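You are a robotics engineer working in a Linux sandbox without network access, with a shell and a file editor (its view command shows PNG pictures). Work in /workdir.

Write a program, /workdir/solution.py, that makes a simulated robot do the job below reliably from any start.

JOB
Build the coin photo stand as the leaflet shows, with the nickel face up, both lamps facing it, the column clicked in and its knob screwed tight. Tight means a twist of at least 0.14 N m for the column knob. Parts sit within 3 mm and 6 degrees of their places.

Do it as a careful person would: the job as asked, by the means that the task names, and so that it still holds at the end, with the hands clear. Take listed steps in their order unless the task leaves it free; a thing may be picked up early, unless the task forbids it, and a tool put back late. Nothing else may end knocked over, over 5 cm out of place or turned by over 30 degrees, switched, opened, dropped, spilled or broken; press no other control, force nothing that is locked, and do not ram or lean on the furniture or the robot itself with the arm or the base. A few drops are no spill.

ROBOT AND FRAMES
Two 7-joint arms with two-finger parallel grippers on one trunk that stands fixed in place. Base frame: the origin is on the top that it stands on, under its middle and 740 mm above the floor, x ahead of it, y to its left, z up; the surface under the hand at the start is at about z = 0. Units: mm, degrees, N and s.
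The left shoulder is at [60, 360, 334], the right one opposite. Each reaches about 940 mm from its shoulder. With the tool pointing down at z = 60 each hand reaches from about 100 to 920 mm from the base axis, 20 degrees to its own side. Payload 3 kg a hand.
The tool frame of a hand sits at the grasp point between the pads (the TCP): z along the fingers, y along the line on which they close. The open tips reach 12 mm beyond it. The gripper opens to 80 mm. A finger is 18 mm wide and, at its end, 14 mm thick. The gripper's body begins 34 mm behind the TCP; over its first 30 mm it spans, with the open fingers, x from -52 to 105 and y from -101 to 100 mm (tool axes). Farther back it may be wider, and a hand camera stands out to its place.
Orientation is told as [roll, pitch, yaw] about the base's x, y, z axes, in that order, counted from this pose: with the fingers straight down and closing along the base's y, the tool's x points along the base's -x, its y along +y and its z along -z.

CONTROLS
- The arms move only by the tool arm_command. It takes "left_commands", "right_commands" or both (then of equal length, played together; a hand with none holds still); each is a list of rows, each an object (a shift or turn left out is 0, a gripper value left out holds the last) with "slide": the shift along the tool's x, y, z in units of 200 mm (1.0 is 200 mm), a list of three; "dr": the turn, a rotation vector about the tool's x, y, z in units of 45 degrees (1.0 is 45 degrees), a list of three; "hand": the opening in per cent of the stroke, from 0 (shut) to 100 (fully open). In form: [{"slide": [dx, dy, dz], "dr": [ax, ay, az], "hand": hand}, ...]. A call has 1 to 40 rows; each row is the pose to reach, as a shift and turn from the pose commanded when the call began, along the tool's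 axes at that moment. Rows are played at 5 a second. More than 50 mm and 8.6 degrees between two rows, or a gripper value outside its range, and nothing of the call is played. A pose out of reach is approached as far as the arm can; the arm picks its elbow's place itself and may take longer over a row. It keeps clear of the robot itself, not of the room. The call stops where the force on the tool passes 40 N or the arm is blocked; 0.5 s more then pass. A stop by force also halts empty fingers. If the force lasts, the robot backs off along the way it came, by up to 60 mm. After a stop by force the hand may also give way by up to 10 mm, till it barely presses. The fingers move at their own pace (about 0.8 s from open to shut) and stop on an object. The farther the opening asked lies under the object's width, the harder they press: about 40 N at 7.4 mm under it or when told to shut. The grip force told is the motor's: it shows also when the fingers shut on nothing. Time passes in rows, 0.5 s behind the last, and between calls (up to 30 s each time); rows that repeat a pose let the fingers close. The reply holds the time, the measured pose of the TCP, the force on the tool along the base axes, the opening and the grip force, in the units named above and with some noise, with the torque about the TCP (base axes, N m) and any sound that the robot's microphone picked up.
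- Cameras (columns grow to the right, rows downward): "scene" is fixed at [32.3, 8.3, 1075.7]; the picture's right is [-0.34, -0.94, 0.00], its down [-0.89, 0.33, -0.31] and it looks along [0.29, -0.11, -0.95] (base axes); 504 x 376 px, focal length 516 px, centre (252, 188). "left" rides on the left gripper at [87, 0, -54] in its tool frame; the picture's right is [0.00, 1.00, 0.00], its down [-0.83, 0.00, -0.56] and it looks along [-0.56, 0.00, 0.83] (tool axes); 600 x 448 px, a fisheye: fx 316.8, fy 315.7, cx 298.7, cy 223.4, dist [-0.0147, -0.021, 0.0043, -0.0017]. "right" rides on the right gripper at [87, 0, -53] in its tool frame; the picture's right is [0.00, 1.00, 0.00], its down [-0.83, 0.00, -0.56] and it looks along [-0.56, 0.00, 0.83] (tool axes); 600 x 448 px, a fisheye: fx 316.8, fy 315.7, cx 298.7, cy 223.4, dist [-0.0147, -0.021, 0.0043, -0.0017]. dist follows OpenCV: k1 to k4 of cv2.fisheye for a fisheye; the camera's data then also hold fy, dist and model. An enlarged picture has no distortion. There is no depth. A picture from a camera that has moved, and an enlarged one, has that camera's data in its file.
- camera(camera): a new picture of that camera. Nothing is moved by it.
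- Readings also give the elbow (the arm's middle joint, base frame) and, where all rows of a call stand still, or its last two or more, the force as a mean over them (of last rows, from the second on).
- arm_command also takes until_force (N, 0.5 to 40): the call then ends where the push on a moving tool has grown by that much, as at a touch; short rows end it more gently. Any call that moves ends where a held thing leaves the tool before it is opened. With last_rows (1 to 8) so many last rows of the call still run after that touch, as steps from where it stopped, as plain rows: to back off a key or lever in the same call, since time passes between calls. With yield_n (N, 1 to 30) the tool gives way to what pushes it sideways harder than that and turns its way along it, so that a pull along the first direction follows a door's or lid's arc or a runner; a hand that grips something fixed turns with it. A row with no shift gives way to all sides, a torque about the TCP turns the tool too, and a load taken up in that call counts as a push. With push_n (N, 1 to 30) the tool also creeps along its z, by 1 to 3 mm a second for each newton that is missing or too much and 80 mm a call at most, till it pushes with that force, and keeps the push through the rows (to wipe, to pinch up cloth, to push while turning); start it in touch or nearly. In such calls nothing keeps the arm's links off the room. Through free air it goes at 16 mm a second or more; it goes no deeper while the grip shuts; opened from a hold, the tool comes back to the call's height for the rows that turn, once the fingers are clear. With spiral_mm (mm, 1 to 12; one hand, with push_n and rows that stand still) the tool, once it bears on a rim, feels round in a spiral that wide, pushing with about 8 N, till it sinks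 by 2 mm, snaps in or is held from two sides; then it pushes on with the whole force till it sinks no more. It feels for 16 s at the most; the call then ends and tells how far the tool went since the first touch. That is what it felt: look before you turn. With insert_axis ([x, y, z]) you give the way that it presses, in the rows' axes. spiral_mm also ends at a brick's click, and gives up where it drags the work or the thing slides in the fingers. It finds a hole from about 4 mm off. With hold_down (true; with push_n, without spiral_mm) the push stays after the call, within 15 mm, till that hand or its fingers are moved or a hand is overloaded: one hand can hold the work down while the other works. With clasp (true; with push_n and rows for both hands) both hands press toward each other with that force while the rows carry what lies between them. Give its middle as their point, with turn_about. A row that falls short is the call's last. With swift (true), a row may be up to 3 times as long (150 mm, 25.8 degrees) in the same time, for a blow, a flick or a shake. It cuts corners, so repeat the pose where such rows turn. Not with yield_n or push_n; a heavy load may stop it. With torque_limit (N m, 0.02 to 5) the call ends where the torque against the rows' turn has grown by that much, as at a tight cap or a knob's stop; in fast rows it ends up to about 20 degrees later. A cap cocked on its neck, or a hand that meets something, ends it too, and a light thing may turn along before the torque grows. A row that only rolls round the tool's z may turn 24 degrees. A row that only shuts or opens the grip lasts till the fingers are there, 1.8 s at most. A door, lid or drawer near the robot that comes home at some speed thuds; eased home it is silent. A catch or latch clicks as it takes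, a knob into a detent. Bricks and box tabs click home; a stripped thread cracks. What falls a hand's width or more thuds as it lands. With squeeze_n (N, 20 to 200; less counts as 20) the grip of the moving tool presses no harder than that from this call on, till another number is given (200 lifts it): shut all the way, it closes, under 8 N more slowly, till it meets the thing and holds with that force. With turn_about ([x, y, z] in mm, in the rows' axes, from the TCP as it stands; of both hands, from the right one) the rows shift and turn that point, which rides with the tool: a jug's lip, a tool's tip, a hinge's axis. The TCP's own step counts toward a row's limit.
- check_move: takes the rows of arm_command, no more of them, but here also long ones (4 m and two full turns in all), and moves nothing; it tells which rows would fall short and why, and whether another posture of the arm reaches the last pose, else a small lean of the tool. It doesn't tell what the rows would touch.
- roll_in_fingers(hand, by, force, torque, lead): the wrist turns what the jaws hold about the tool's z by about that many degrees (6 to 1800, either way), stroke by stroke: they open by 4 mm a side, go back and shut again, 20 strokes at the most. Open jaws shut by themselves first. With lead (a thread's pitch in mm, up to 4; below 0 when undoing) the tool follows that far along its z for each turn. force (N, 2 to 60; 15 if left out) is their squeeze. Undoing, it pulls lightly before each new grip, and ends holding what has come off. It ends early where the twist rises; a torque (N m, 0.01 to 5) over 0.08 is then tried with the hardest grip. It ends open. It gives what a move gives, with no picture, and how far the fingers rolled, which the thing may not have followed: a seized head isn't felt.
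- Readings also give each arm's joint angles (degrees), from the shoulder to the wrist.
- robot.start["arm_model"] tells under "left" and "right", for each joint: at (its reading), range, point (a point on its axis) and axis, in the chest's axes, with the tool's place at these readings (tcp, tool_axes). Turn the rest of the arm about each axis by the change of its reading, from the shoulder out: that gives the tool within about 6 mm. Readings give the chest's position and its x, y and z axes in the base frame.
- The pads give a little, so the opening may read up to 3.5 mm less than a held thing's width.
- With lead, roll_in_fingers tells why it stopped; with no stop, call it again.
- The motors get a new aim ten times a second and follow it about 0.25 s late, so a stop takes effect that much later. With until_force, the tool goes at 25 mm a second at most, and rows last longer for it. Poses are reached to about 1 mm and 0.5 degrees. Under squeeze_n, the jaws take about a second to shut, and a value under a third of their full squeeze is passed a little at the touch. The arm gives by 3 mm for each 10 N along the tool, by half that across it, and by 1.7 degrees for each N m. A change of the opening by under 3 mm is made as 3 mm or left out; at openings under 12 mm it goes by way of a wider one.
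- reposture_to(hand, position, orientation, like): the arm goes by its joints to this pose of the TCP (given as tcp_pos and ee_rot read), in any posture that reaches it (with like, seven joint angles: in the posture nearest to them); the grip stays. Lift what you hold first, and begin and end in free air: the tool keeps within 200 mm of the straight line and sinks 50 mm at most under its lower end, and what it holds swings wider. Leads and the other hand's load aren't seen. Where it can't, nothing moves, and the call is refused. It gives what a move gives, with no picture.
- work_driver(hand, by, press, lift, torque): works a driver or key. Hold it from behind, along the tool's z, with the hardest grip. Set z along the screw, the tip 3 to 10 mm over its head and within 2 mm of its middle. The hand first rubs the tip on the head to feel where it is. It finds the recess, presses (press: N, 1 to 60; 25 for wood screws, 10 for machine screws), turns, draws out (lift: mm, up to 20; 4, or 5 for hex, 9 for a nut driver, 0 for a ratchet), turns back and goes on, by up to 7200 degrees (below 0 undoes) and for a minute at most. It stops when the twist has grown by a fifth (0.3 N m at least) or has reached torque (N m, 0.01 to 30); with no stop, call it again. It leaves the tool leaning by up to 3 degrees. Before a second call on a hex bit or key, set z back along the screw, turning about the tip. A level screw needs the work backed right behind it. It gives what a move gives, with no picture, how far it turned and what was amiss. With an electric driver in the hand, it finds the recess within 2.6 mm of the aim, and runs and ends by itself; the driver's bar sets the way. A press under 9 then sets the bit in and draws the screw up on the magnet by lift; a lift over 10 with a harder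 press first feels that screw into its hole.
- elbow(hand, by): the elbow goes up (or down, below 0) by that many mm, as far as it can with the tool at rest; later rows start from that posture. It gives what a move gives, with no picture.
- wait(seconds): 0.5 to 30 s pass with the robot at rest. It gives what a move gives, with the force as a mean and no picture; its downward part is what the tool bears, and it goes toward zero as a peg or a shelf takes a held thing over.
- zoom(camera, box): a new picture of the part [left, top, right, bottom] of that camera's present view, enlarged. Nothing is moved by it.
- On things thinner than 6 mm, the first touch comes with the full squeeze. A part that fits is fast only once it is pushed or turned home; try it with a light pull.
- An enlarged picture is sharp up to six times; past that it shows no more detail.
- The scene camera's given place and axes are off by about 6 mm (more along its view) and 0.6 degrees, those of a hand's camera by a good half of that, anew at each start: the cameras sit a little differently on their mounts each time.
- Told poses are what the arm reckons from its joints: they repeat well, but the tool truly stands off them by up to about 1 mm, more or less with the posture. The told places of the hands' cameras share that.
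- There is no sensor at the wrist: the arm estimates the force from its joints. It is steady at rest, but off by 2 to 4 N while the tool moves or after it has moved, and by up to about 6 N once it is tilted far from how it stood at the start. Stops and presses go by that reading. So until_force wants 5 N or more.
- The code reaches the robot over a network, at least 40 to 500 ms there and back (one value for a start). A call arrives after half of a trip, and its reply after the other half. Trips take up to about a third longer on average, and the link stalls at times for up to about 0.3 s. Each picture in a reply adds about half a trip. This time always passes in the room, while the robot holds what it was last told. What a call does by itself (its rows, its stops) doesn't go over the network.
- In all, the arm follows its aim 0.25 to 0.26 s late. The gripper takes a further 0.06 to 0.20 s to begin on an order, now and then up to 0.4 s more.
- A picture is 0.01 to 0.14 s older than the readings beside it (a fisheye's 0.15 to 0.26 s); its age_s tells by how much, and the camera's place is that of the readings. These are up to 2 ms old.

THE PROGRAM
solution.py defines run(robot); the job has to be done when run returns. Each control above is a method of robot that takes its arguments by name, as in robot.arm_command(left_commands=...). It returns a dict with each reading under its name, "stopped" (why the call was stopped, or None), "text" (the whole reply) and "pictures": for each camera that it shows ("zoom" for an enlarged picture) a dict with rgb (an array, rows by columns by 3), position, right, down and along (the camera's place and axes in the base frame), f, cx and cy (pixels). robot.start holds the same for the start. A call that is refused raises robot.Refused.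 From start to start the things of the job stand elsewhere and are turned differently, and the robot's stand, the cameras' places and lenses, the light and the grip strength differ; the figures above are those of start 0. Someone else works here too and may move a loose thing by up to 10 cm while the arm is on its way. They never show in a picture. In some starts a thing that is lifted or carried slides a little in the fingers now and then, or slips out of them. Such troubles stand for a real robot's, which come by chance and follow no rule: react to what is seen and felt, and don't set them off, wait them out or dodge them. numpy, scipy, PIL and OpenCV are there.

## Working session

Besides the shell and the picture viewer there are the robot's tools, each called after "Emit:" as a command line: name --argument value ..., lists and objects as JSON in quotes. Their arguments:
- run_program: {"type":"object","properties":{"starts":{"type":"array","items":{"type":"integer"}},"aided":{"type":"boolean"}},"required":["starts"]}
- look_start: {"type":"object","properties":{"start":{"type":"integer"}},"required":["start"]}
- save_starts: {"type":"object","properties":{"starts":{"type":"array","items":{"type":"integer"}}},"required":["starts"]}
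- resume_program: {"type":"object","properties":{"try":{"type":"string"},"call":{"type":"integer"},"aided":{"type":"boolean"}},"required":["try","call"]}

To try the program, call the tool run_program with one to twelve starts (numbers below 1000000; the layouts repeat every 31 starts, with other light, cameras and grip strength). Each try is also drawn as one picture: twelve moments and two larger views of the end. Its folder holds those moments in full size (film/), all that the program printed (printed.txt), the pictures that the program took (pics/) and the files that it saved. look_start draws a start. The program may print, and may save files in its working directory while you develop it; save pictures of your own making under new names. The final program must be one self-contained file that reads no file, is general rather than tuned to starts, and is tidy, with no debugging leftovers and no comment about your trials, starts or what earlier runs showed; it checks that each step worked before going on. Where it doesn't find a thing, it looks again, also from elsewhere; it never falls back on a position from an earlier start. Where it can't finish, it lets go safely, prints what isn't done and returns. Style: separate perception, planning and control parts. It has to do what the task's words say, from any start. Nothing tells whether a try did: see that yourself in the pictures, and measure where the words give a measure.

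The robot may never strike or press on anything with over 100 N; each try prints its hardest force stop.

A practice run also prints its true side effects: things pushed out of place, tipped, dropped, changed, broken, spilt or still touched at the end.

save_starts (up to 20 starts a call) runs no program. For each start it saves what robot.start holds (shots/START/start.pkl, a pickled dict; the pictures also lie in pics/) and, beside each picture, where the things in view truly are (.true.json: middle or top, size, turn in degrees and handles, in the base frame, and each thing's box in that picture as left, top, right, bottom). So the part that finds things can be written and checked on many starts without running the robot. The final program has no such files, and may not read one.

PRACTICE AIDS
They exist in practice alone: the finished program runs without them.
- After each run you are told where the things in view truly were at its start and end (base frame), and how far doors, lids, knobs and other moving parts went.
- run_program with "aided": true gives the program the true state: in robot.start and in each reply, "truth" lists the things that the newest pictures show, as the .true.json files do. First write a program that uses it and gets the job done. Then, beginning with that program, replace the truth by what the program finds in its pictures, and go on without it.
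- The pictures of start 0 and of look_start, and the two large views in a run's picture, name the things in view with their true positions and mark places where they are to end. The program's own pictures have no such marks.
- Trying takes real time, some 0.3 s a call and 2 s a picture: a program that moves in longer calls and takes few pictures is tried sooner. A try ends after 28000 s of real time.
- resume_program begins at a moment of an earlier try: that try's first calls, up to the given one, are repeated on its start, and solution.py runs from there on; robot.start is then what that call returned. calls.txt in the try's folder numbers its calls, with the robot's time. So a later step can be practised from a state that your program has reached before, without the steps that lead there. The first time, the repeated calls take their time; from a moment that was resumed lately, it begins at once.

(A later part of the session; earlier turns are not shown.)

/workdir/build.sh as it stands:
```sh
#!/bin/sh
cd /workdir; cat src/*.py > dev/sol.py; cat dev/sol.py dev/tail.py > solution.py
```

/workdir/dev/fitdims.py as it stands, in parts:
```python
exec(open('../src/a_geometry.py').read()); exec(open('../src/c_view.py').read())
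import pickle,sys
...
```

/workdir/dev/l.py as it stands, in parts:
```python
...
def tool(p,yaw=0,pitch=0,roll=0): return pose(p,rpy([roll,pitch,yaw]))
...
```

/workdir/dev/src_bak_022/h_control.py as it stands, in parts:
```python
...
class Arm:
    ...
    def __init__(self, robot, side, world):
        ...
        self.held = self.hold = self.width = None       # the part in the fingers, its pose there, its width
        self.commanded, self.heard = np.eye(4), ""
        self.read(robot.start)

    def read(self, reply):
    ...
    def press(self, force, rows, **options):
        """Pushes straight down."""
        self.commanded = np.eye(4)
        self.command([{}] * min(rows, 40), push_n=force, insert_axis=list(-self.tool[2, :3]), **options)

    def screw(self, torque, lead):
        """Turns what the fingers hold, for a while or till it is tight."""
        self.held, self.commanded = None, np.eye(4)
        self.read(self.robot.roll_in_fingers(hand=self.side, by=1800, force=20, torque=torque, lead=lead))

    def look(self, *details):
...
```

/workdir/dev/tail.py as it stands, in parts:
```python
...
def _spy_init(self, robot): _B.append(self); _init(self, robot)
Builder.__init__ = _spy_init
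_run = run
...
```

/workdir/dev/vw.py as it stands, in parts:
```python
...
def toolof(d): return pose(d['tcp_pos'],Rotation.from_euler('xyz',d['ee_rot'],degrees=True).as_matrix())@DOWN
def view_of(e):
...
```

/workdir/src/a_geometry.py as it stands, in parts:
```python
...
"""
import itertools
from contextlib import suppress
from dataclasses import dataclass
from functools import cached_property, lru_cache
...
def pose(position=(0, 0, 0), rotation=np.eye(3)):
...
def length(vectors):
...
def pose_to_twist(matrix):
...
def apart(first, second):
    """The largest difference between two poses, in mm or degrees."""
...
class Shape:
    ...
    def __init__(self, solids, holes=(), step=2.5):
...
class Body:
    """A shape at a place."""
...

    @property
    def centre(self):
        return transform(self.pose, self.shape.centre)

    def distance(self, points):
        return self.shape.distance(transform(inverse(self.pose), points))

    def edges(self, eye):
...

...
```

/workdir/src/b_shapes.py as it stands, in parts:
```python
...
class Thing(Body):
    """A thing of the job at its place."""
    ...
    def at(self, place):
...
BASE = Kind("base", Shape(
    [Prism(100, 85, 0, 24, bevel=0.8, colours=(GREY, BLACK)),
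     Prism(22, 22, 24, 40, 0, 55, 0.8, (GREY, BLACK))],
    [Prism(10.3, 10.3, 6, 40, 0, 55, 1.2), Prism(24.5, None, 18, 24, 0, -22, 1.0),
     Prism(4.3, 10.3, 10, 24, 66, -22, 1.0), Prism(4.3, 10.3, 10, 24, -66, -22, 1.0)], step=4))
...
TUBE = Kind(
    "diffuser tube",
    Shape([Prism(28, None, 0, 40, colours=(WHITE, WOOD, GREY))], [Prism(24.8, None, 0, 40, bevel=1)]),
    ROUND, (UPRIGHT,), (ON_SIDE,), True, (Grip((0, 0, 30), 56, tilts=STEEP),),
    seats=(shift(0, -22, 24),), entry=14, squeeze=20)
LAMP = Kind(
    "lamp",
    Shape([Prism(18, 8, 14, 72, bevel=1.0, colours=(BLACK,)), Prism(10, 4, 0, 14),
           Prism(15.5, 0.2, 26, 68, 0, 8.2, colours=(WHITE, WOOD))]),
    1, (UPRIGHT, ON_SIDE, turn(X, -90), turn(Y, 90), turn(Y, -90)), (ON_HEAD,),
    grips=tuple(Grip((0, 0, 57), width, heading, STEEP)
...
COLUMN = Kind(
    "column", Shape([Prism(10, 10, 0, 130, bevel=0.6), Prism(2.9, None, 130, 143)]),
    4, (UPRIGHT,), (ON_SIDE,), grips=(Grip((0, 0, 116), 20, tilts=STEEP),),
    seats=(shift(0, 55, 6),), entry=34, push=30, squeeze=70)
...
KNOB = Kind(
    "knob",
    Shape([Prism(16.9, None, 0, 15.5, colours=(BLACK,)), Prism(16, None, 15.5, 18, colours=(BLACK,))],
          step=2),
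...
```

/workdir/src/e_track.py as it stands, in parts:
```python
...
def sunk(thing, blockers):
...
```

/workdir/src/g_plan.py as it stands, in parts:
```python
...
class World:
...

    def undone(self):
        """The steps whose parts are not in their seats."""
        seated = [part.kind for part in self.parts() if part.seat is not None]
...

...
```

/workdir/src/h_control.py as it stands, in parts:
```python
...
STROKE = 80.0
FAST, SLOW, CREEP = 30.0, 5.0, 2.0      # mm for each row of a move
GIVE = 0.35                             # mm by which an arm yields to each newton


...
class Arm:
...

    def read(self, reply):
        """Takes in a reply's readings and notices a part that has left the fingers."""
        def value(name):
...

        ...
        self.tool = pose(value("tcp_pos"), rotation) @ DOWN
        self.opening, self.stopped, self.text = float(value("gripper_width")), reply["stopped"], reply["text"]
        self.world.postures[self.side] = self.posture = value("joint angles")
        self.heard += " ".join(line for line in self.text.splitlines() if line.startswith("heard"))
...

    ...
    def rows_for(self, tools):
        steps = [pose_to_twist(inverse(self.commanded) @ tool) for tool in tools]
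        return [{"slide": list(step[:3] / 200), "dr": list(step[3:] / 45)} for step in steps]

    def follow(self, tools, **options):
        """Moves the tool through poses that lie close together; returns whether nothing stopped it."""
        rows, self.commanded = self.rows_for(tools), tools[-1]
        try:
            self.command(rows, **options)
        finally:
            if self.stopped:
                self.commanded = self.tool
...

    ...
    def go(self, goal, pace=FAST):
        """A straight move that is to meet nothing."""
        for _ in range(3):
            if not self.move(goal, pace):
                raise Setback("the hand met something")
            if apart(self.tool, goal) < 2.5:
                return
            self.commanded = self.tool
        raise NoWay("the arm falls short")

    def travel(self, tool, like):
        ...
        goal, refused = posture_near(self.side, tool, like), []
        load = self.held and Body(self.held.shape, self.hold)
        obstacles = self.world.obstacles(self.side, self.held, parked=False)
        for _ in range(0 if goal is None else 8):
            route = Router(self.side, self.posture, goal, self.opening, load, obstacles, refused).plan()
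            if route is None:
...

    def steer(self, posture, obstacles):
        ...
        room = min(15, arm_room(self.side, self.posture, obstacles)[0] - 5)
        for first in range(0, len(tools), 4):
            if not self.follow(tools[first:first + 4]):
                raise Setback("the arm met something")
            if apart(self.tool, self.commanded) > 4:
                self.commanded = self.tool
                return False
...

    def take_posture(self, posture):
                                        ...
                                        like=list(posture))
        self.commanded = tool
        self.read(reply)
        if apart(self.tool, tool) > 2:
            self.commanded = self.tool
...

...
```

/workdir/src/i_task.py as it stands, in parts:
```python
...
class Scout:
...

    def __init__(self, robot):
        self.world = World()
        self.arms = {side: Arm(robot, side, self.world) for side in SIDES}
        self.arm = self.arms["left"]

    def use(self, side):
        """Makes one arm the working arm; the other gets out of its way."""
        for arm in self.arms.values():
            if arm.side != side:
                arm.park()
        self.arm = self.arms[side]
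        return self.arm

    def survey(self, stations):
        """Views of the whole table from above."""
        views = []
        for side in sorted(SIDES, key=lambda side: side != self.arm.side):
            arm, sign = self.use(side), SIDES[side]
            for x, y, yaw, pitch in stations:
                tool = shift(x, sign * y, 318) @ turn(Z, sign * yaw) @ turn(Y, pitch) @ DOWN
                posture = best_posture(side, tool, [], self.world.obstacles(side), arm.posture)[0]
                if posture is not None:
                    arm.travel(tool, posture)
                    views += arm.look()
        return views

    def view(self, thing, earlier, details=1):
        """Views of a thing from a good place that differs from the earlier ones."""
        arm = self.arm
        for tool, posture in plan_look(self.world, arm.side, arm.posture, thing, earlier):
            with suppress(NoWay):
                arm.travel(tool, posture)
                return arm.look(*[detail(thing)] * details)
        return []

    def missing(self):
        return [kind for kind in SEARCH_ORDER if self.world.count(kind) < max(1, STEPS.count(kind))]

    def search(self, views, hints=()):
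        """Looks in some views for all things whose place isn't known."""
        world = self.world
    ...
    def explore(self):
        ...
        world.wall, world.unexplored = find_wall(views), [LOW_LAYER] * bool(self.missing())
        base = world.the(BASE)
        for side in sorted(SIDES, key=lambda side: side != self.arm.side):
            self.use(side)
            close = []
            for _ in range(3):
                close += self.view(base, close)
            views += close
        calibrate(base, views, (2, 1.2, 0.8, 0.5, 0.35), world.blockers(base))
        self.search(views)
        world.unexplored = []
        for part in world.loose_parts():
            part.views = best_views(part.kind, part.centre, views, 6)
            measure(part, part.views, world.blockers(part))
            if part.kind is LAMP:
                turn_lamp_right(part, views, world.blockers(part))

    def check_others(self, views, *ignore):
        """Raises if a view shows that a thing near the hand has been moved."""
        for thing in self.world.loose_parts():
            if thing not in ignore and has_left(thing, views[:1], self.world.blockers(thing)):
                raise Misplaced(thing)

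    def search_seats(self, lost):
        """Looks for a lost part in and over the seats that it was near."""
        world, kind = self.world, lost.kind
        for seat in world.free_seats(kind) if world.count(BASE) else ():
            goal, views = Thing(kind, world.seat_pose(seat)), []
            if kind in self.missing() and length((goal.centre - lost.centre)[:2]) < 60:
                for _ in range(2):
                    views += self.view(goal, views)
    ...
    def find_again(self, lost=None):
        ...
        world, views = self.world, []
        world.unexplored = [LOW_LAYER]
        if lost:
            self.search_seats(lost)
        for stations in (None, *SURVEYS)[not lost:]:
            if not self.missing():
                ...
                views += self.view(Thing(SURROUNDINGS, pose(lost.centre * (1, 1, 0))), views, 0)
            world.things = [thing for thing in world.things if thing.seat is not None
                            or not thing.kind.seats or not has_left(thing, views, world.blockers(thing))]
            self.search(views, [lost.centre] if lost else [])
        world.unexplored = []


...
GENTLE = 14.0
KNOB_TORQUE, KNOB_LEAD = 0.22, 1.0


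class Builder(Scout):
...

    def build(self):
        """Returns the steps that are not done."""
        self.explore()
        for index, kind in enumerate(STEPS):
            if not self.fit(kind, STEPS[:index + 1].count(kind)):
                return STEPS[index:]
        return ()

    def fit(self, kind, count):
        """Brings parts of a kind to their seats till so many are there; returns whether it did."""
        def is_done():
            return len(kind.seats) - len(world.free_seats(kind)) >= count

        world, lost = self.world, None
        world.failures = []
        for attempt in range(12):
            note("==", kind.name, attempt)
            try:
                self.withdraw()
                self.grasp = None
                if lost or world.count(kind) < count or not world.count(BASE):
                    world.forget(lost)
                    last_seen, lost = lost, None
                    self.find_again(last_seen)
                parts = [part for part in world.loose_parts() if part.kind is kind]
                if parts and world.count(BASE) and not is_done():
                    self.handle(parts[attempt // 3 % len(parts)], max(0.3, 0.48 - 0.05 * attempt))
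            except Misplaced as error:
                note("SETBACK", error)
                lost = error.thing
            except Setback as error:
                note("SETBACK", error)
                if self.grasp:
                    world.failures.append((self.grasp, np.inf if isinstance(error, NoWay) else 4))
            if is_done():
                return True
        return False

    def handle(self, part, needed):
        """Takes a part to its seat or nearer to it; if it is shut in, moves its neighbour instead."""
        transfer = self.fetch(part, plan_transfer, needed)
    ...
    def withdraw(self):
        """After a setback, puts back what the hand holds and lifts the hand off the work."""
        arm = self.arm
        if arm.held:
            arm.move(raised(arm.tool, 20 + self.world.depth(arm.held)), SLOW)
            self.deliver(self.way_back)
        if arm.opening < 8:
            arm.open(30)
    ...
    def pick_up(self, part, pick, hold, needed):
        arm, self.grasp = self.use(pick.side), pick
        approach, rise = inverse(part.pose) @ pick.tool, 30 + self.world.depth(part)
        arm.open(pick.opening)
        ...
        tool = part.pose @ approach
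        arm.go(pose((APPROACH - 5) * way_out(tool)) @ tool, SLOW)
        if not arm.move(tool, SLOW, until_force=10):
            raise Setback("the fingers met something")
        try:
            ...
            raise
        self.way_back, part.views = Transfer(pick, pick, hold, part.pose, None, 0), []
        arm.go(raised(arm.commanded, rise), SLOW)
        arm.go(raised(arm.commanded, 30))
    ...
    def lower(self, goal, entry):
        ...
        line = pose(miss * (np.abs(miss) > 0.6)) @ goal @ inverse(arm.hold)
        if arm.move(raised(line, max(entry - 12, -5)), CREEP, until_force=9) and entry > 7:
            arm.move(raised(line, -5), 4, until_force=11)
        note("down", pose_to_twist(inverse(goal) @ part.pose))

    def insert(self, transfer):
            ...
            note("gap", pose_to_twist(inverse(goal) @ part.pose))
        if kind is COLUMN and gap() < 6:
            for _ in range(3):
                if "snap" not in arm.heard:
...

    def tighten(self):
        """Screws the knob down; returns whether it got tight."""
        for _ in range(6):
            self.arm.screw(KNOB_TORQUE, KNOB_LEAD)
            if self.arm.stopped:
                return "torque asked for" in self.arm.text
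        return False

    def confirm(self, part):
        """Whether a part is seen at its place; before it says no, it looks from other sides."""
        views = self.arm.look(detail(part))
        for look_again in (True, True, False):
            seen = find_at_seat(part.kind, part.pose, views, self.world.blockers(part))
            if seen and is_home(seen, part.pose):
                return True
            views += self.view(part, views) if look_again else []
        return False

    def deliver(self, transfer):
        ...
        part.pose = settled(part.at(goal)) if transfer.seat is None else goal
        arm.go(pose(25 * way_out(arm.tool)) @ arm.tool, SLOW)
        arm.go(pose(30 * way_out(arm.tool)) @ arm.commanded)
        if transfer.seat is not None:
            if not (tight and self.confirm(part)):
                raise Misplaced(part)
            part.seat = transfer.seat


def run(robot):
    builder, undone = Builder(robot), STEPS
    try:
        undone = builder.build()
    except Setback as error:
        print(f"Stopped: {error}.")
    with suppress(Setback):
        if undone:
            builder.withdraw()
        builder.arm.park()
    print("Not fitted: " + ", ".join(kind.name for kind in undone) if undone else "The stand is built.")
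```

```bash
cd /workdir && cp dev/src_bak_022/h_control.py src/h_control.py && cat > dev/edit.py <<'E'
def sub(path, pairs):
    path = '/workdir/src/' + path if '/' not in path else path
    s = open(path).read()
    for a, b in pairs:
        assert s.count(a) == 1, (path, s.count(a), a)
        s = s.replace(a, b)
    open(path, 'w').write(s)
E
cd dev && python - <<'E'
from edit import sub
sub('h_control.py', [
('''FAST, SLOW, CREEP = 30.0, 5.0, 2.0      # mm for each row of a move
''', '''FAST, SLOW, CREEP = 30.0, 5.0, 2.0      # mm for each row of a move
GIVE = 0.35                             # mm by which an arm yields to each newton
'''),
('''        self.commanded, self.heard = np.eye(4), ""
''', '''        self.commanded, self.heard = np.eye(4), ""
        self.slack = 0.0        # how far a push has left the robot's own aim under the commanded pose
'''),
('''        steps = [pose_to_twist(inverse(self.commanded) @ tool) for tool in tools]
''', '''        steps = [pose_to_twist(inverse(raised(self.commanded, -self.slack)) @ tool) for tool in tools]
'''),
('''        rows, self.commanded = self.rows_for(tools), tools[-1]
        self.command(rows, **options)
        if not self.stopped and apart(self.tool, tools[-1]) > 4:
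            raise NoWay("the arm falls short")
''', '''        rows = self.rows_for(tools)
        self.commanded, self.slack = tools[-1], 0
        self.command(rows, **options)
'''),
('''        if not self.move(goal, pace):
            raise Setback("the hand met something")
''', '''        for _ in range(3):
            if not self.move(goal, pace):
                raise Setback("the hand met something")
            if apart(self.tool, goal) < 3:
                return
        raise NoWay("the arm falls short")
'''),
('''        for first in range(0, len(tools), 4):
            if not self.follow(tools[first:first + 4]):
                raise Setback("the arm met something")
            if arm_room(self.side, self.posture, obstacles)[0] < room:
''', '''        for some in (tools[first:first + 4] for first in range(0, len(tools), 4)):
            if not self.follow(some):
                raise Setback("the arm met something")
            if apart(self.tool, some[-1]) > 4 or arm_room(self.side, self.posture, obstacles)[0] < room:
'''),
('''        self.commanded = tool
        self.read(reply)
''', '''        self.commanded, self.slack = tool, 0
        self.read(reply)
'''),
('''        self.commanded = np.eye(4)
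        self.command([{}] * min(rows, 40), push_n=force, insert_axis=list(-self.tool[2, :3]), **options)
''', '''        self.slack = GIVE * force
        self.command([{}] * min(rows, 40), push_n=force, insert_axis=list(-self.tool[2, :3]), **options)
        self.commanded = self.tool
'''),
('''        self.held, self.commanded = None, np.eye(4)
        self.read(self.robot.roll_in_fingers(hand=self.side, by=1800, force=20, torque=torque, lead=lead))
''', '''        self.held, self.slack = None, 0
        self.read(self.robot.roll_in_fingers(hand=self.side, by=1800, force=20, torque=torque, lead=lead))
        self.commanded = self.tool
'''),
])
E
cd ..; grep -h -A3 "push_n=14" runs/01[5-7]*/log.txt runs/021*/log.txt | sed -e 's/  */ /g' | cut -c1-200 | head -40
```

```text
452 t757 arm_ l commands=8 push_n=14 [284.1 77.7 168.3] [ 1. -1. 38.] w 31.4 g 26.0 F [1.5 7.3 9.1] M [-0.07 0.15 0.31] 
 # gap [ 0.78 -0.42 50.41 0.03 0.12 -0.01]
454 camera
 # held 0.83 [-0.23 -0.15 -0.04 -0.12 -0.67 -0.08]
--
471 t785 arm_ l commands=8 push_n=14 [281.9 76.4 214.2] [ 0. -1. 38.] w 31.4 g 25.8 F [-1.7 3.1 11.7] M [-0.04 -0.12 0.22] 
 # gap [-1.04 -0.61 93.66 -0.08 -0.14 -0.05]
473 camera
 # held 0.85 [-0.15 -0.1 -0.09 -0. -0.19 -0.04]
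--
476 t798 arm_ l commands=8 push_n=14 piral_mm=3 [284.8 79.9 128. ] [-1. 2. 38.] w 31.4 g 26.3 F [-0.8 1.7 -0.4] M [ 0.05 -0.13 0.22] the left tool went since the first touch: [2.8, 3.6, -86.0]
 # gap [ 0.57 -0.72 7.57 -0.77 1.97 0. ]
477 t804 arm_ l commands=23 [285. 80.2 239.2] [-1. 2. 38.] w 31.4 g 25.7 F [ 0.1 1. -2.8] M [-0.04 -0.01 -0.15] 
479 camera
--
490 t820 arm_ l commands=8 push_n=14 [283.8 78.1 190.9] [ 0. 0. 38.] w 31.4 g 26.2 F [0.1 3.6 0.2] M [-0.34 -0.07 0.18] 
 # gap [ 1.07 -0.48 70.83 -0.06 0.12 0.03]
492 camera
 # held 0.85 [ 0.15 -0.1 0.12 -0.06 -0.28 0.01]
--
540 t902 arm_ l commands=8 push_n=14 [282.7 77.1 189. ] [ 0. -1. 38.] w 31.1 g 25.6 F [1.8 3. 0.8] M [ 0.13 -0.24 0.29] 
 # gap [ 0.85 -0.27 66.63 -0.02 -0.16 -0.04]
542 camera
 # held 0.83 [ 0.35 0.24 -0.13 0.19 -0.7 -0.1 ]
--
560 t931 arm_ l commands=8 push_n=14 [282.9 77.2 181.9] [ 1. -0. 38.] w 31.1 g 26.2 F [ 1.7 4.8 11.6] M [0.17 0.23 0.2 ] 
 # gap [ 0.79 -0.22 59.56 0.04 -0.05 0.12]
562 camera
 # held 0.84 [ 0.02 0.46 0.44 0.35 -0.76 -0.07]
--
580 t962 arm_ l commands=8 push_n=14 [283.5 77.7 139. ] [ 1. 0. 38.] w 31.1 g 25.6 F [6.2 7.1 3.8] M [ 0.05 -0.05 0.15] 
 # gap [ 2.12 -0.51 16.71 -0.02 -0.15 -0.01]
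582 camera
 # held 0.86 [ 0.32 -0.31 -0.32 0.21 0.18 0.06]
--
285 t384 arm_ r commands=8 push_n=14 [251.5 83.7 104.2] [ 2. 11. 5.] w 35.0 g 30.0 F [-1.3 -5.9 14.6] M [ 0.15 0.06 -0.06] 
 # gap [-0.23 0.96 17.65 0.07 -0.15 -0.12]
287 camera
 # held 0.74 [ 0.94 0.08 4.85 0.47 -3.36 -0.15]
--
```

```bash
cd /workdir/dev && python - <<'E'
from edit import sub
sub('a_geometry.py', [("import itertools\n", "import itertools\nfrom collections import Counter\n")])
sub('h_control.py', [
('''        self.slack = GIVE * force
        self.command([{}] * min(rows, 40), push_n=force, insert_axis=list(-self.tool[2, :3]), **options)
        self.commanded = self.tool
''', '''        self.command([{}] * min(rows, 40), push_n=force, insert_axis=list(-self.tool[2, :3]), **options)
        self.commanded, self.slack = self.tool, GIVE * max(0, self.force[2])
'''),
('''        self.opening, self.stopped, self.text = float(value("gripper_width")), reply["stopped"], reply["text"]
''', '''        self.opening, self.force = float(value("gripper_width")), value("force")
        self.stopped, self.text = reply["stopped"], reply["text"]
'''),
])
sub('i_task.py', [
('''    def check_others(self, views, *ignore):
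        """Raises if a view shows that a thing near the hand has been moved."""
        for thing in self.world.loose_parts():
            if thing not in ignore and has_left(thing, views[:1], self.world.blockers(thing)):
                raise Misplaced(thing)

    def search_seats(self, lost):
        """Looks for a lost part in and over the seats that it was near."""
        world, kind = self.world, lost.kind
        for seat in world.free_seats(kind) if world.count(BASE) else ():
            goal, views = Thing(kind, world.seat_pose(seat)), []
            if kind in self.missing() and length((goal.centre - lost.centre)[:2]) < 60:
''', '''    def track_base(self, views):
        """Follows the base if it has been nudged; raises if it has been moved further."""
        base = self.world.the(BASE)
        trial = base.at(base.pose)
        support = measure_base(trial, views, self.world.blockers(base))
        note("base", support, pose_to_twist(inverse(base.pose) @ trial.pose))
        if support < 0.42:
            raise Misplaced(base)
        self.world.move_base(trial.pose)

    def check_others(self, views, known):
        """Raises if a wide view shows that some other part has been moved."""
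        for part in self.world.movable_parts():
            if part is not known and has_left(part, views[:1], self.world.blockers(part)):
                if part.seat is not None:
                    self.track_base(views[:1])
                raise Misplaced(part)

    def search_seats(self, lost):
        """Looks for a lost part in and over the seats that it was near."""
        world, kind = self.world, lost.kind
        for seat in world.free_seats(kind) if world.count(BASE) else ():
            goal, views = Thing(kind, world.seat_pose(seat)), []
            if kind in self.missing() and length((goal.centre - lost.centre)[:2]) < 110:
'''),
('''        world.unexplored = [LOW_LAYER]
        if lost:
''', '''        world.unexplored = [LOW_LAYER]
        if lost:
            world.forget(lost)
'''),
('''            world.things = [thing for thing in world.things if thing.seat is not None
                            or not thing.kind.seats or not has_left(thing, views, world.blockers(thing))]
''', '''            for part in world.loose_parts():
                if has_left(part, views, world.blockers(part)):
                    world.forget(part)
'''),
('''KNOB_TORQUE, KNOB_LEAD = 0.22, 1.0
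''', '''FIRM = 36.0
KNOB_TORQUE, KNOB_LEAD = 0.22, 1.0
ATTEMPTS = 12
'''),
('''    def build(self):
        """Returns the steps that are not done."""
        self.explore()
        for index, kind in enumerate(STEPS):
            if not self.fit(kind, STEPS[:index + 1].count(kind)):
                return STEPS[index:]
        return ()

    def fit(self, kind, count):
        """Brings parts of a kind to their seats till so many are there; returns whether it did."""
        def is_done():
            return len(kind.seats) - len(world.free_seats(kind)) >= count

        world, lost = self.world, None
        world.failures = []
        for attempt in range(12):
            note("==", kind.name, attempt)
            try:
                self.withdraw()
                self.grasp = None
                if lost or world.count(kind) < count or not world.count(BASE):
                    world.forget(lost)
                    last_seen, lost = lost, None
                    self.find_again(last_seen)
                parts = [part for part in world.loose_parts() if part.kind is kind]
                if parts and world.count(BASE) and not is_done():
                    self.handle(parts[attempt // 3 % len(parts)], max(0.3, 0.48 - 0.05 * attempt))
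            except Misplaced as error:
                note("SETBACK", error)
                lost = error.thing
            except Setback as error:
                note("SETBACK", error)
                if self.grasp:
                    world.failures.append((self.grasp, np.inf if isinstance(error, NoWay) else 4))
            if is_done():
                return True
        return False

    def handle(self, part, needed):
        """Takes a part to its seat or nearer to it; if it is shut in, moves its neighbour instead."""
        transfer = self.fetch(part, plan_transfer, needed)
''', '''    def __init__(self, robot):
        super().__init__(robot)
        self.grasp = None       # the grasp that the hand is at or on its way to
        self.lost = None        # a thing that was found missing from its place

    def build(self):
        """Works till the stand is seen complete; raises if a step fails too often."""
        self.explore()
        attempts = Counter()
        while attempts[steps := self.world.undone()] < ATTEMPTS:
            note("==", steps[0].name if steps else "review", attempts[steps])
            try:
                self.withdraw()
                self.find_what_is_needed()
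                if not self.world.undone():
                    return self.review()
                self.advance(attempts[steps])
            except Misplaced as error:
                note("SETBACK", error)
                self.lost = error.thing
            except Setback as error:
                note("SETBACK", error)
                if self.grasp:
                    self.world.failures.append((self.grasp, np.inf if isinstance(error, NoWay) else 4))
            attempts[steps] += 1
        raise Setback("a step failed too often")

    def find_what_is_needed(self):
        world, lost = self.world, self.lost
        self.grasp = self.lost = None
        if lost or not world.count(BASE) or world.undone() and not world.next_parts():
            self.find_again(lost)
        if not world.count(BASE) or world.undone() and not world.next_parts():
            raise Setback("a part can't be found")

    def review(self):
        """Looks once more at the parts that stand free on the base."""
        for part in self.world.parts():
            if part.kind in (TUBE, LAMP):
                self.confirm(part, self.view(part, []))

    def advance(self, attempt):
        """Takes the next part to its seat or nearer to it; if it is shut in, moves its neighbour instead."""
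        parts = self.world.next_parts()
        part, needed = parts[attempt // 3 % len(parts)], max(0.3, 0.48 - 0.05 * attempt)
        transfer = self.fetch(part, plan_transfer, needed)
'''),
('''        """After a setback, puts back what the hand holds and lifts the hand off the work."""
        arm = self.arm
        if arm.held:
            arm.move(raised(arm.tool, 20 + self.world.depth(arm.held)), SLOW)
            self.deliver(self.way_back)
''', '''        """After a setback, sets down what the hand holds and lifts the hand off the work."""
        arm, part = self.arm, self.arm.held
        if part:
            if spare_room(arm.tool[None], arm.opening, arm.load, self.world.obstacles(arm.side, part)).min() < 15:
                arm.move(raised(arm.tool, 25 + self.world.depth(part)), SLOW)
            self.check_hold()
            transfer = plan_putting_away(self.world, part, arm.side, Hold(0, arm.width + 1, inverse(arm.hold)))
            if transfer is None:
                raise Setback(f"there is no place for the {part.kind.name}")
            self.deliver(transfer)
'''),
('''        arm.go(pose((APPROACH - 5) * way_out(tool)) @ tool, SLOW)
        if not arm.move(tool, SLOW, until_force=10):
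''', '''        arm.go(pose((APPROACH - 5) * way_out(tool)) @ tool, SLOW)
        if not arm.move(tool, SLOW, until_force=10) or apart(arm.tool, tool) > 4:
'''),
('''        self.way_back, part.views = Transfer(pick, pick, hold, part.pose, None, 0), []
''', '''        part.views = []
'''),
('''        base = world.the(BASE)
        trial = base.at(base.pose)
        support = measure_base(trial, views, world.blockers(base))
        note("base", support, pose_to_twist(inverse(base.pose) @ trial.pose))
        if support < 0.35:
            raise Misplaced(base)
        world.move_base(trial.pose)
        seat = world.seat_pose(transfer.seat)
''', '''        self.track_base(views)
        self.check_others(views, part)
        seat = world.seat_pose(transfer.seat)
'''),
('''        if arm.move(raised(line, max(entry - 12, -5)), CREEP, until_force=9) and entry > 7:
            arm.move(raised(line, -5), 4, until_force=11)
''', '''        if arm.move(raised(line, entry - 12 if entry > 7 else -7), CREEP, until_force=9) and entry > 7:
            arm.move(raised(line, -7), 4, until_force=11)
'''),
('''            for _ in range(3):
                if "snap" not in arm.heard:
                    arm.press(kind.push, 8)
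            return goal if "snap" in arm.heard else None
        return goal if gap() < SEATED + 1 else None
''', '''            return goal if self.click_in() else None
        return goal if gap() < SEATED + 1 else None

    def click_in(self):
        """Pushes the column home; returns whether it was heard to click."""
        arm = self.arm
        for _ in range(2):
            if "snap" not in arm.heard:
                arm.press(COLUMN.push, 8)
        if "snap" not in arm.heard:
            arm.move(raised(arm.tool, -20), CREEP, until_force=FIRM)
        return "snap" in arm.heard
'''),
('''    def confirm(self, part):
        """Whether a part is seen at its place; before it says no, it looks from other sides."""
        views = self.arm.look(detail(part))
        for look_again in (True, True, False):
            seen = find_at_seat(part.kind, part.pose, views, self.world.blockers(part))
            if seen and is_home(seen, part.pose):
                return True
            views += self.view(part, views) if look_again else []
        return False
''', '''    def confirm(self, part, views):
        """Raises unless a part is seen in its seat; before that, it looks from other sides."""
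        for look_again in (True, True, False):
            seen = find_at_seat(part.kind, part.pose, views, self.world.blockers(part))
            if seen and is_home(seen, part.pose):
                return self.check_others(views, part)
            views = views + (self.view(part, views) if look_again else [])
        raise Misplaced(part)
'''),
('''        arm.go(pose(25 * way_out(arm.tool)) @ arm.tool, SLOW)
        arm.go(pose(30 * way_out(arm.tool)) @ arm.commanded)
        if transfer.seat is not None:
            if not (tight and self.confirm(part)):
                raise Misplaced(part)
            part.seat = transfer.seat
''', '''        if tight and transfer.seat is not None:
            part.seat, self.world.failures = transfer.seat, []
        arm.go(pose(25 * way_out(arm.tool)) @ arm.tool, SLOW)
        arm.go(pose(30 * way_out(arm.tool)) @ arm.commanded)
        if part.seat is not None and part.kind not in FASTENED:
            self.confirm(part, arm.look(detail(part)))
'''),
('''    builder, undone = Builder(robot), STEPS
    try:
        undone = builder.build()
    except Setback as error:
        print(f"Stopped: {error}.")
    with suppress(Setback):
        if undone:
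            builder.withdraw()
        builder.arm.park()
    print("Not fitted: " + ", ".join(kind.name for kind in undone) if undone else "The stand is built.")
''', '''    builder = Builder(robot)
    try:
        builder.build()
        print("The stand is built.")
    except Setback as error:
        undone = [kind.name for kind in builder.world.undone()] or ["the last check"]
        print(f"Stopped: {error}. Not done: {', '.join(undone)}.")
        with suppress(Setback):
            builder.withdraw()
    with suppress(Setback):
        builder.arm.park()
'''),
])
sub('g_plan.py', [
('''    def undone(self):
''', '''    def movable_parts(self):
        return [part for part in self.parts() if part.seat is None or part.kind not in FASTENED]

    def next_parts(self):
        """The loose parts that would do for the next step."""
        return [part for part in self.loose_parts() if part.kind in self.undone()[:1]]

    def undone(self):
''')])
sub('h_control.py', [
('''    def read(self, reply):
''', '''    @property
    def load(self):
        """The held part as a body in the tool frame, or None."""
        return self.held and Body(self.held.shape, self.hold)

    def read(self, reply):
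'''),
('''        load = self.held and Body(self.held.shape, self.hold)
''', ''),
("self.opening, load, obstacles, refused)", "self.opening, self.load, obstacles, refused)"),
])
sub('/workdir/dev/tail.py', [("Builder.__init__ = _spy_init", "Scout.__init__ = _spy_init")])
E
cd ..; ./build.sh; cd dev; export OMP_NUM_THREADS=1; cat pl.py; cat > t7b.py <<'E'
from vw import *
P={e[0]:e for e in load('021_start4')}
def get(*ns):
    V=[view_of(P[n])[0] for n in ns]; th=view_of(P[ns[0]])[1]; return V,th
V,th=get(190,191); L=min((t for t in th if t.kind is LAMP),key=lambda t:length(t.centre-(339,258,8))); B=[t.bulk for t in th if t is not L]
print(L.centre,L.pose[2,:3]); print(measure(L,V,B),L.centre,L.pose[2,:3],sunk(L,B))
V2,th2=get(196,197); print(measure(L,V2+V,B),L.centre,L.pose[2,:3],sunk(L,B))
V3,th3=get(208,209,210); T=V3[0].tool
Tg=toolof({'tcp_pos':[356.4,278.1,20.3],'ee_rot':[0,-30,-130]})
true_hold=inverse(Tg)@L.pose; H=min((t for t in th3 if t.kind is LAMP),key=lambda t:length(t.centre-T[:3,3])); B=[t.bulk for t in th3 if t is not H]
for name,exp in (('believed',H.pose),('true',T@true_hold)):
    t=H.at(exp); print(name,measure_held(t,T,V3,B),pose_to_twist(inverse(T)@t.pose@inverse(true_hold)))
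E
python t7b.py
```

```text
from common import *
K={k.name:k for k in NAMES.values()}
def plan_route(*a): return Router(*a).plan()
def world_of(s):
    w=World(); w.unexplored=[]; w.things=[Thing(K[n],p) for n,p in pickle.load(open(f'world{s}.pkl','rb'))]
    w.wall=min(-585,w.the(CAMERA_BOARD).centre[1]-355)
    for t in w.things:
        if t.kind.seats: unroll(t)
        if is_flat(t): t.pose=settled(t)
    return w
def dry(w,s):
    out=[]; T0=time.time(); q={h:PARKED for h in SIDES}
    for k in STEPS:
        part=next(t for t in w.things if t.kind is k and t.seat is None)
        for it in range(4):
            t0=time.time(); tr=plan_transfer(w,part,EITHER); t1=time.time()-t0
            if tr is None:
                o=in_the_way(w,part); tr=o and plan_moving(w,o,EITHER)
                if tr: out.append(f'CLEAR {o.kind.name} c{tr.cost:.0f} {time.time()-t0:.0f}s'); o.pose=settled(o.at(tr.goal)); continue
            if tr is None: out.append(f'!!{k.name} NONE {part.centre.round()} {part.pose[:3,2].round(1)} {t1:.0f}s'); part.seat=[x for x in k.seats if not any(t.seat is x for t in w.things)][0]; part.pose=w.seat_pose(part.seat); break
            h=tr.pick.side; looks=plan_look(w,h,q[h],part); fl=''
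            pre=posture_near(h,pose(30*way_out(tr.pick.tool))@tr.pick.tool,tr.pick.posture)
            if not looks: fl+='!!nolook'
            else:
                r=plan_route(h,q[h],looks[0][1],80,None,w.obstacles(h)); fl+='!!' if r is None else str(len(r)-1)
                r=plan_route(h,looks[0][1],pre,tr.pick.opening,None,w.obstacles(h)); fl+='!!' if r is None else str(len(r)-1)
            a=posture_near(h,raised(tr.pick.tool,60),tr.pick.posture); b=posture_near(h,raised(tr.place.tool,(k.entry if tr.seat is not None else 0)+25),tr.place.posture)
            r=plan_route(h,a,b,tr.hold.width,Body(k.shape,inverse(tr.hold.tool)),w.obstacles(h,part)); fl+='!!' if r is None else str(len(r)-1)
            q={x:PARKED for x in SIDES}; q[h]=posture_near(h,raised(tr.place.tool,120),tr.place.posture)
            if q[h] is None: q[h]=b
            out.append(f"{k.name.split()[-1][:4]}{'' if tr.seat is not None else '>'+str(tr.goal[:2,3].round())} {h[0]} c{tr.cost:.0f} t{angle_between(tr.pick.tool[:3,2],-Z):.0f}/{angle_between(tr.place.tool[:3,2],-Z):.0f} r{fl} {t1:.0f}+{time.time()-t0-t1:.0f}s")
            part.pose=tr.goal if tr.seat is not None else settled(part.at(tr.goal)); part.seat=tr.seat
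            if tr.seat is not None: break
    print(s,'%.0fs'%(time.time()-T0),' | '.join(out),flush=True)
if __name__=='__main__':
    for s in map(int,sys.argv[1:]): dry(world_of(s),s)
[339.61 257.06   8.13] [-0.  1.  0.]
0.6829216173477879 [339.95 257.58   7.97] [ 0.  1. -0.] 0.23546290545098714
0.686199611768153 [339.57 257.52   8.55] [0. 1. 0.] -0.3435279122157491
believed 0.7791353175129226 [-0.51  0.59  0.26  0.24  2.78  0.27]
true 0.8063342418295633 [ 0.02  0.64 -0.33  0.13  2.36  0.06]
```

```bash
cd /workdir/dev && python - <<'E'
from edit import sub
sub('i_task.py', [
('''        if kind is COLUMN and gap() < 6:
''', '''        if kind is COLUMN and (gap() < 6 or "snap" in arm.heard):
'''),
('''    def tighten(self):
        """Screws the knob down; returns whether it got tight."""
        for _ in range(6):
            self.arm.screw(KNOB_TORQUE, KNOB_LEAD)
            if self.arm.stopped:
                return "torque asked for" in self.arm.text
        return False
''', '''    def tighten(self):
        """Screws the knob down; returns whether it got tight."""
        arm = self.arm
        lowest = arm.tool[2, 3] - KNOB.thread - 4
        for _ in range(8):
            arm.screw(KNOB_TORQUE, KNOB_LEAD)
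            if "torque asked for" in arm.text or arm.tool[2, 3] < lowest:
                break
        return "torque asked for" in arm.text
'''),
('''        part.views = []
        arm.go(raised(arm.commanded, rise), SLOW)
''', '''        part.views = []
        if depth and not arm.move(raised(arm.commanded, depth), SLOW, until_force=12):
            arm.open(pick.opening)
            raise Setback(f"the {part.kind.name} is stuck in its seat")
        arm.go(raised(arm.commanded, 30), SLOW)
'''),
("approach, rise = inverse(part.pose) @ pick.tool, 30 + self.world.depth(part)", "approach, depth = inverse(part.pose) @ pick.tool, self.world.depth(part)"),
])
E
cd ..; ./build.sh; grep -h "roll " runs/021_start9/log.txt runs/017*/log.txt | sed -e 's/  */ /g' | cut -c1-420 | head; cd dev; export OMP_NUM_THREADS=1; (timeout 550 python pl.py 0 1 2 3 4 5 > pl_a.txt 2>&1 & timeout 550 python pl.py 6 8 9 10 12 13 > pl_b.txt 2>&1; wait); cat pl_a.txt pl_b.txt
```

```text
613 t947 roll l by=1800 force=20 torque=0.22 lead=1.0 [297.9 70.2 153.6] [ -0. 1. 121.] w 51.4 g 0.1 F [ 0.6 -0.7 -0.1] M [0.12 0.12 0.23] fingers rolled: 940.0 strokes: 6
614 t1011 roll l by=1800 force=20 torque=0.22 lead=1.0 [297. 70.6 152.2] [ 1. 1. 121.] w 51.4 g 0.0 F [-0.8 0.2 -0.9] M [-0.02 0.01 0.05] fingers rolled: 900.0 strokes: 6
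615 t1050 roll l by=1800 force=20 torque=0.22 lead=1.0 [296.9 70.5 151.4] [ 0. -1. -147.] w 51.4 g 0.1 F [-0.2 0. 0.3] M [0.09 0.11 0.16] STOP fingers rolled: 323.0 strokes: 4 stopped: the twist at the wrist rose to the torque asked for
797 t1206 roll r by=1800 force=20 torque=0.22 lead=1.0 [ 327.7 -159. 155.3] [ -1. -0. -106.] w 51.0 g 0.0 F [ 1. -0.2 -1.8] M [-0.08 0.23 0.03] fingers rolled: 1010.0 strokes: 7
798 t1272 roll r by=1800 force=20 torque=0.22 lead=1.0 [ 328. -157.9 151.6] [ -1. 0. -106.] w 50.4 g 0.1 F [-0.2 0.7 -2.4] M [-0.2 0.19 -0.08] fingers rolled: 900.0 strokes: 6
799 t1310 roll r by=1800 force=20 torque=0.22 lead=1.0 [ 327.7 -158. 150.8] [ 1. 0. 73.] w 50.7 g 0.1 F [ 0.1 0.4 -0.3] M [-0.19 0.19 -0.02] STOP fingers rolled: 234.0 strokes: 4 stopped: the twist at the wrist rose to the torque asked for
542 t788 roll l by=1800 force=20 torque=0.22 lead=1.0 [420.2 -59.9 154.1] [ 1. 0. 86.] w 51.0 g 0.1 F [ 0.2 0.9 -0.7] M [-0.1 0.07 0.06] fingers rolled: 1170.0 strokes: 7
543 t852 roll l by=1800 force=20 torque=0.22 lead=1.0 [420.1 -59.4 152.6] [ 1. 0. 86.] w 50.4 g 0.0 F [-0.2 0.8 -0.2] M [-0.03 -0.07 0.07] fingers rolled: 900.0 strokes: 6
544 t876 roll l by=1800 force=20 torque=0.22 lead=1.0 [420. -59.9 152.8] [ -0. -1. -173.] w 50.4 g 0.0 F [ 0.4 0.9 -0.2] M [ 0.03 -0.03 0.18] STOP fingers rolled: 64.0 strokes: 3 stopped: the twist at the wrist rose to the torque asked for
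447 t635 roll l by=1800 force=20 torque=0.22 lead=1.0 [285.9 89.8 153.7] [ -1. -0. 114.] w 51.2 g 0.0 F [ 0.5 0.5 -0.8] M [ 0.03 -0.29 0.14] fingers rolled: 1080.0 strokes: 7
0 31s stag r c3 t0/0 r211 1+1s | caps r c8 t16/0 r132 2+0s | tube l c1 t0/0 r222 0+0s | lamp>[ 507. -268.] l c5 t0/0 r113 8+0s | lamp>[ 552. -249.] r c8 t0/0 r212 5+0s | lamp>[ 570. -280.] r c11 t45/45 r121 5+0s | lamp r c1 t0/0 r113 0+0s | lamp r c5 t0/0 r112 0+0s | colu l c1 t0/0 r212 0+1s | spac l c4 t0/0 r112 0+0s | arm l c2 t0/0 r112 0+0s | knob>[ 550. -280.] l c14 t45/45 r123 3+1s | knob r c3 t0/0 r213 0+0s | came l c5 t15/15 r311 1+1s
1 8s stag r c3 t0/0 r211 1+1s | caps r c5 t0/0 r112 1+0s | tube r c1 t0/0 r112 0+0s | lamp r c4 t15/15 r112 0+0s | lamp>[550. 320.] l c13 t45/45 r311 2+0s | lamp l c3 t0/0 r112 0+0s | colu r c2 t0/0 r212 0+0s | spac l c15 t15/75 r212 0+1s | arm l c3 t0/0 r112 0+0s | knob l c7 t0/0 r121 0+0s | came l c1 t0/0 r111 0+0s
2 9s stag r c3 t0/0 r212 0+0s | caps r c6 t0/0 r122 1+0s | tube r c1 t0/0 r112 0+0s | lamp l c1 t0/0 r211 0+0s | lamp>[550. 320.] l c16 t45/45 r133 2+0s | lamp l c1 t0/0 r113 0+0s | colu r c2 t0/0 r212 0+0s | spac l c5 t0/0 r212 0+1s | arm l c3 t0/0 r112 0+0s | knob l c5 t0/0 r111 0+0s | came l c4 t0/0 r111 1+0s
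3 19s stag l c3 t0/0 r211 1+0s | caps r c7 t0/0 r222 1+1s | tube l c1 t0/0 r312 0+0s | lamp>[370. 300.] l c12 t15/75 r123 5+0s | lamp r c2 t0/0 r211 0+1s | lamp l c6 t15/15 r222 0+0s | colu l c3 t0/0 r112 0+0s | spac r c10 t30/30 r212 1+0s | arm l c3 t0/0 r312 0+1s | knob>[450. -80.] r c12 t15/15 r223 3+1s | knob l c4 t0/0 r223 0+1s | came r c10 t10/75 r213 1+1s
4 23s stag l c3 t0/0 r211 1+0s | caps r c6 t0/0 r211 1+1s | tube l c1 t0/0 r212 0+0s | lamp>[570. 120.] l c13 t45/45 r111 4+0s | lamp l c1 t0/0 r122 0+0s | lamp l c1 t0/0 r112 0+0s | colu l c3 t0/0 r111 0+0s | spac l c4 t0/0 r112 0+0s | arm>[550. 120.] l c19 t45/45 r127 9+2s | arm l c2 t0/0 r113 0+0s | knob r c7 t0/0 r212 0+1s | came r c5 t15/15 r122 1+0s
5 16s stag r c3 t0/0 r212 1+1s | caps>[ 530. -220.] l c13 t15/15 r113 5+0s | caps r c4 t0/0 r213 0+1s | tube r c1 t0/0 r112 0+0s | lamp r c1 t0/0 r111 0+0s | lamp r c12 t30/30 r223 1+1s | colu l c1 t0/0 r221 0+1s | spac l c4 t0/0 r112 0+0s | arm l c3 t0/0 r112 0+0s | knob>[ 530. -220.] l c11 t15/15 r122 3+0s | knob r c3 t0/0 r223 0+1s | came r c11 t10/75 r213 1+0s
6 40s stag l c3 t0/0 r211 1+0s | caps r c10 t31/0 r232 2+1s | tube l c1 t0/0 r212 0+0s | lamp>[531. 211.] r c6 t30/30 r531 7+1s | lamp>[532. 149.] l c6 t0/0 r423 4+0s | lamp l c16 t15/75 r223 0+0s | lamp r c6 t15/15 r211 0+1s | colu l c4 t15/15 r511 0+1s | spac r c15 t15/75 r212 1+0s | arm l c4 t0/0 r323 0+1s | knob>[ 470. -240.] r c18 t13/15 r123 16+1s | knob l c4 t0/0 r222 0+1s | came r c6 t15/15 r222 1+0s
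8 6s stag r c3 t0/0 r213 0+1s | caps r c6 t0/0 r123 1+0s | tube r c1 t0/0 r112 0+0s | lamp r c1 t0/0 r112 0+0s | lamp l c15 t30/30 r112 0+0s | colu l c1 t0/0 r121 0+0s | spac l c6 t0/0 r122 1+0s | arm l c2 t0/0 r112 0+0s | knob l c4 t0/0 r121 0+0s | came l c2 t0/0 r112 0+0s
9 43s stag r c3 t0/0 r212 1+1s | caps>[ 568. -340.] r c12 t10/8 r123 36+0s | caps r c3 t0/0 r123 1+0s | tube r c1 t0/0 r112 0+0s | lamp r c2 t0/0 r111 0+0s | lamp>[550. 320.] l c14 t45/45 r221 1+0s | lamp l c1 t0/0 r213 0+0s | colu l c2 t0/0 r122 0+0s | spac r c16 t15/75 r223 0+1s | arm l c3 t0/0 r211 0+1s | knob l c4 t0/0 r111 0+0s | came l c1 t0/0 r111 0+0s
10 21s stag l c4 t0/0 r221 1+0s | caps l c8 t0/0 r121 1+0s | tube l c1 t0/0 r122 0+0s | lamp>[ 450. -100.] r c15 t15/75 r223 5+1s | lamp l c1 t0/0 r322 0+1s | lamp r c7 t0/0 r312 0+1s | colu l c4 t15/15 r311 0+1s | spac r c16 t15/75 r223 0+1s | arm l c5 t0/0 r412 0+1s | knob>[ 450. -100.] r c12 t30/30 r223 3+0s | knob l c3 t0/0 r223 0+1s | came r c8 t15/15 r222 3+0s
12 16s stag r c3 t0/0 r222 1+1s | caps r c10 t11/0 r122 2+0s | tube r c1 t0/0 r112 0+0s | lamp r c1 t0/0 r111 0+0s | lamp l c1 t0/0 r212 0+0s | colu l c1 t0/0 r121 0+0s | spac>[550. 240.] r c21 t15/75 r223 4+1s | spac l c3 t0/0 r312 0+0s | arm l c8 t15/15 r112 0+0s | knob>[550. 240.] l c10 t15/15 r132 3+0s | knob l c3 t0/0 r112 0+0s | came l c1 t0/0 r112 0+0s
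13 14s stag r c3 t0/0 r211 1+1s | caps>[ 570. -180.] r c13 t20/15 r123 7+0s | caps r c4 t0/0 r313 1+0s | tube r c1 t0/0 r112 0+0s | lamp l c3 t0/0 r221 0+0s | lamp r c1 t0/0 r322 0+1s | colu l c2 t0/0 r222 0+1s | spac l c4 t0/0 r112 0+0s | arm l c3 t0/0 r112 0+0s | knob l c4 t0/0 r132 0+0s | came l c1 t0/0 r111 0+0s
```

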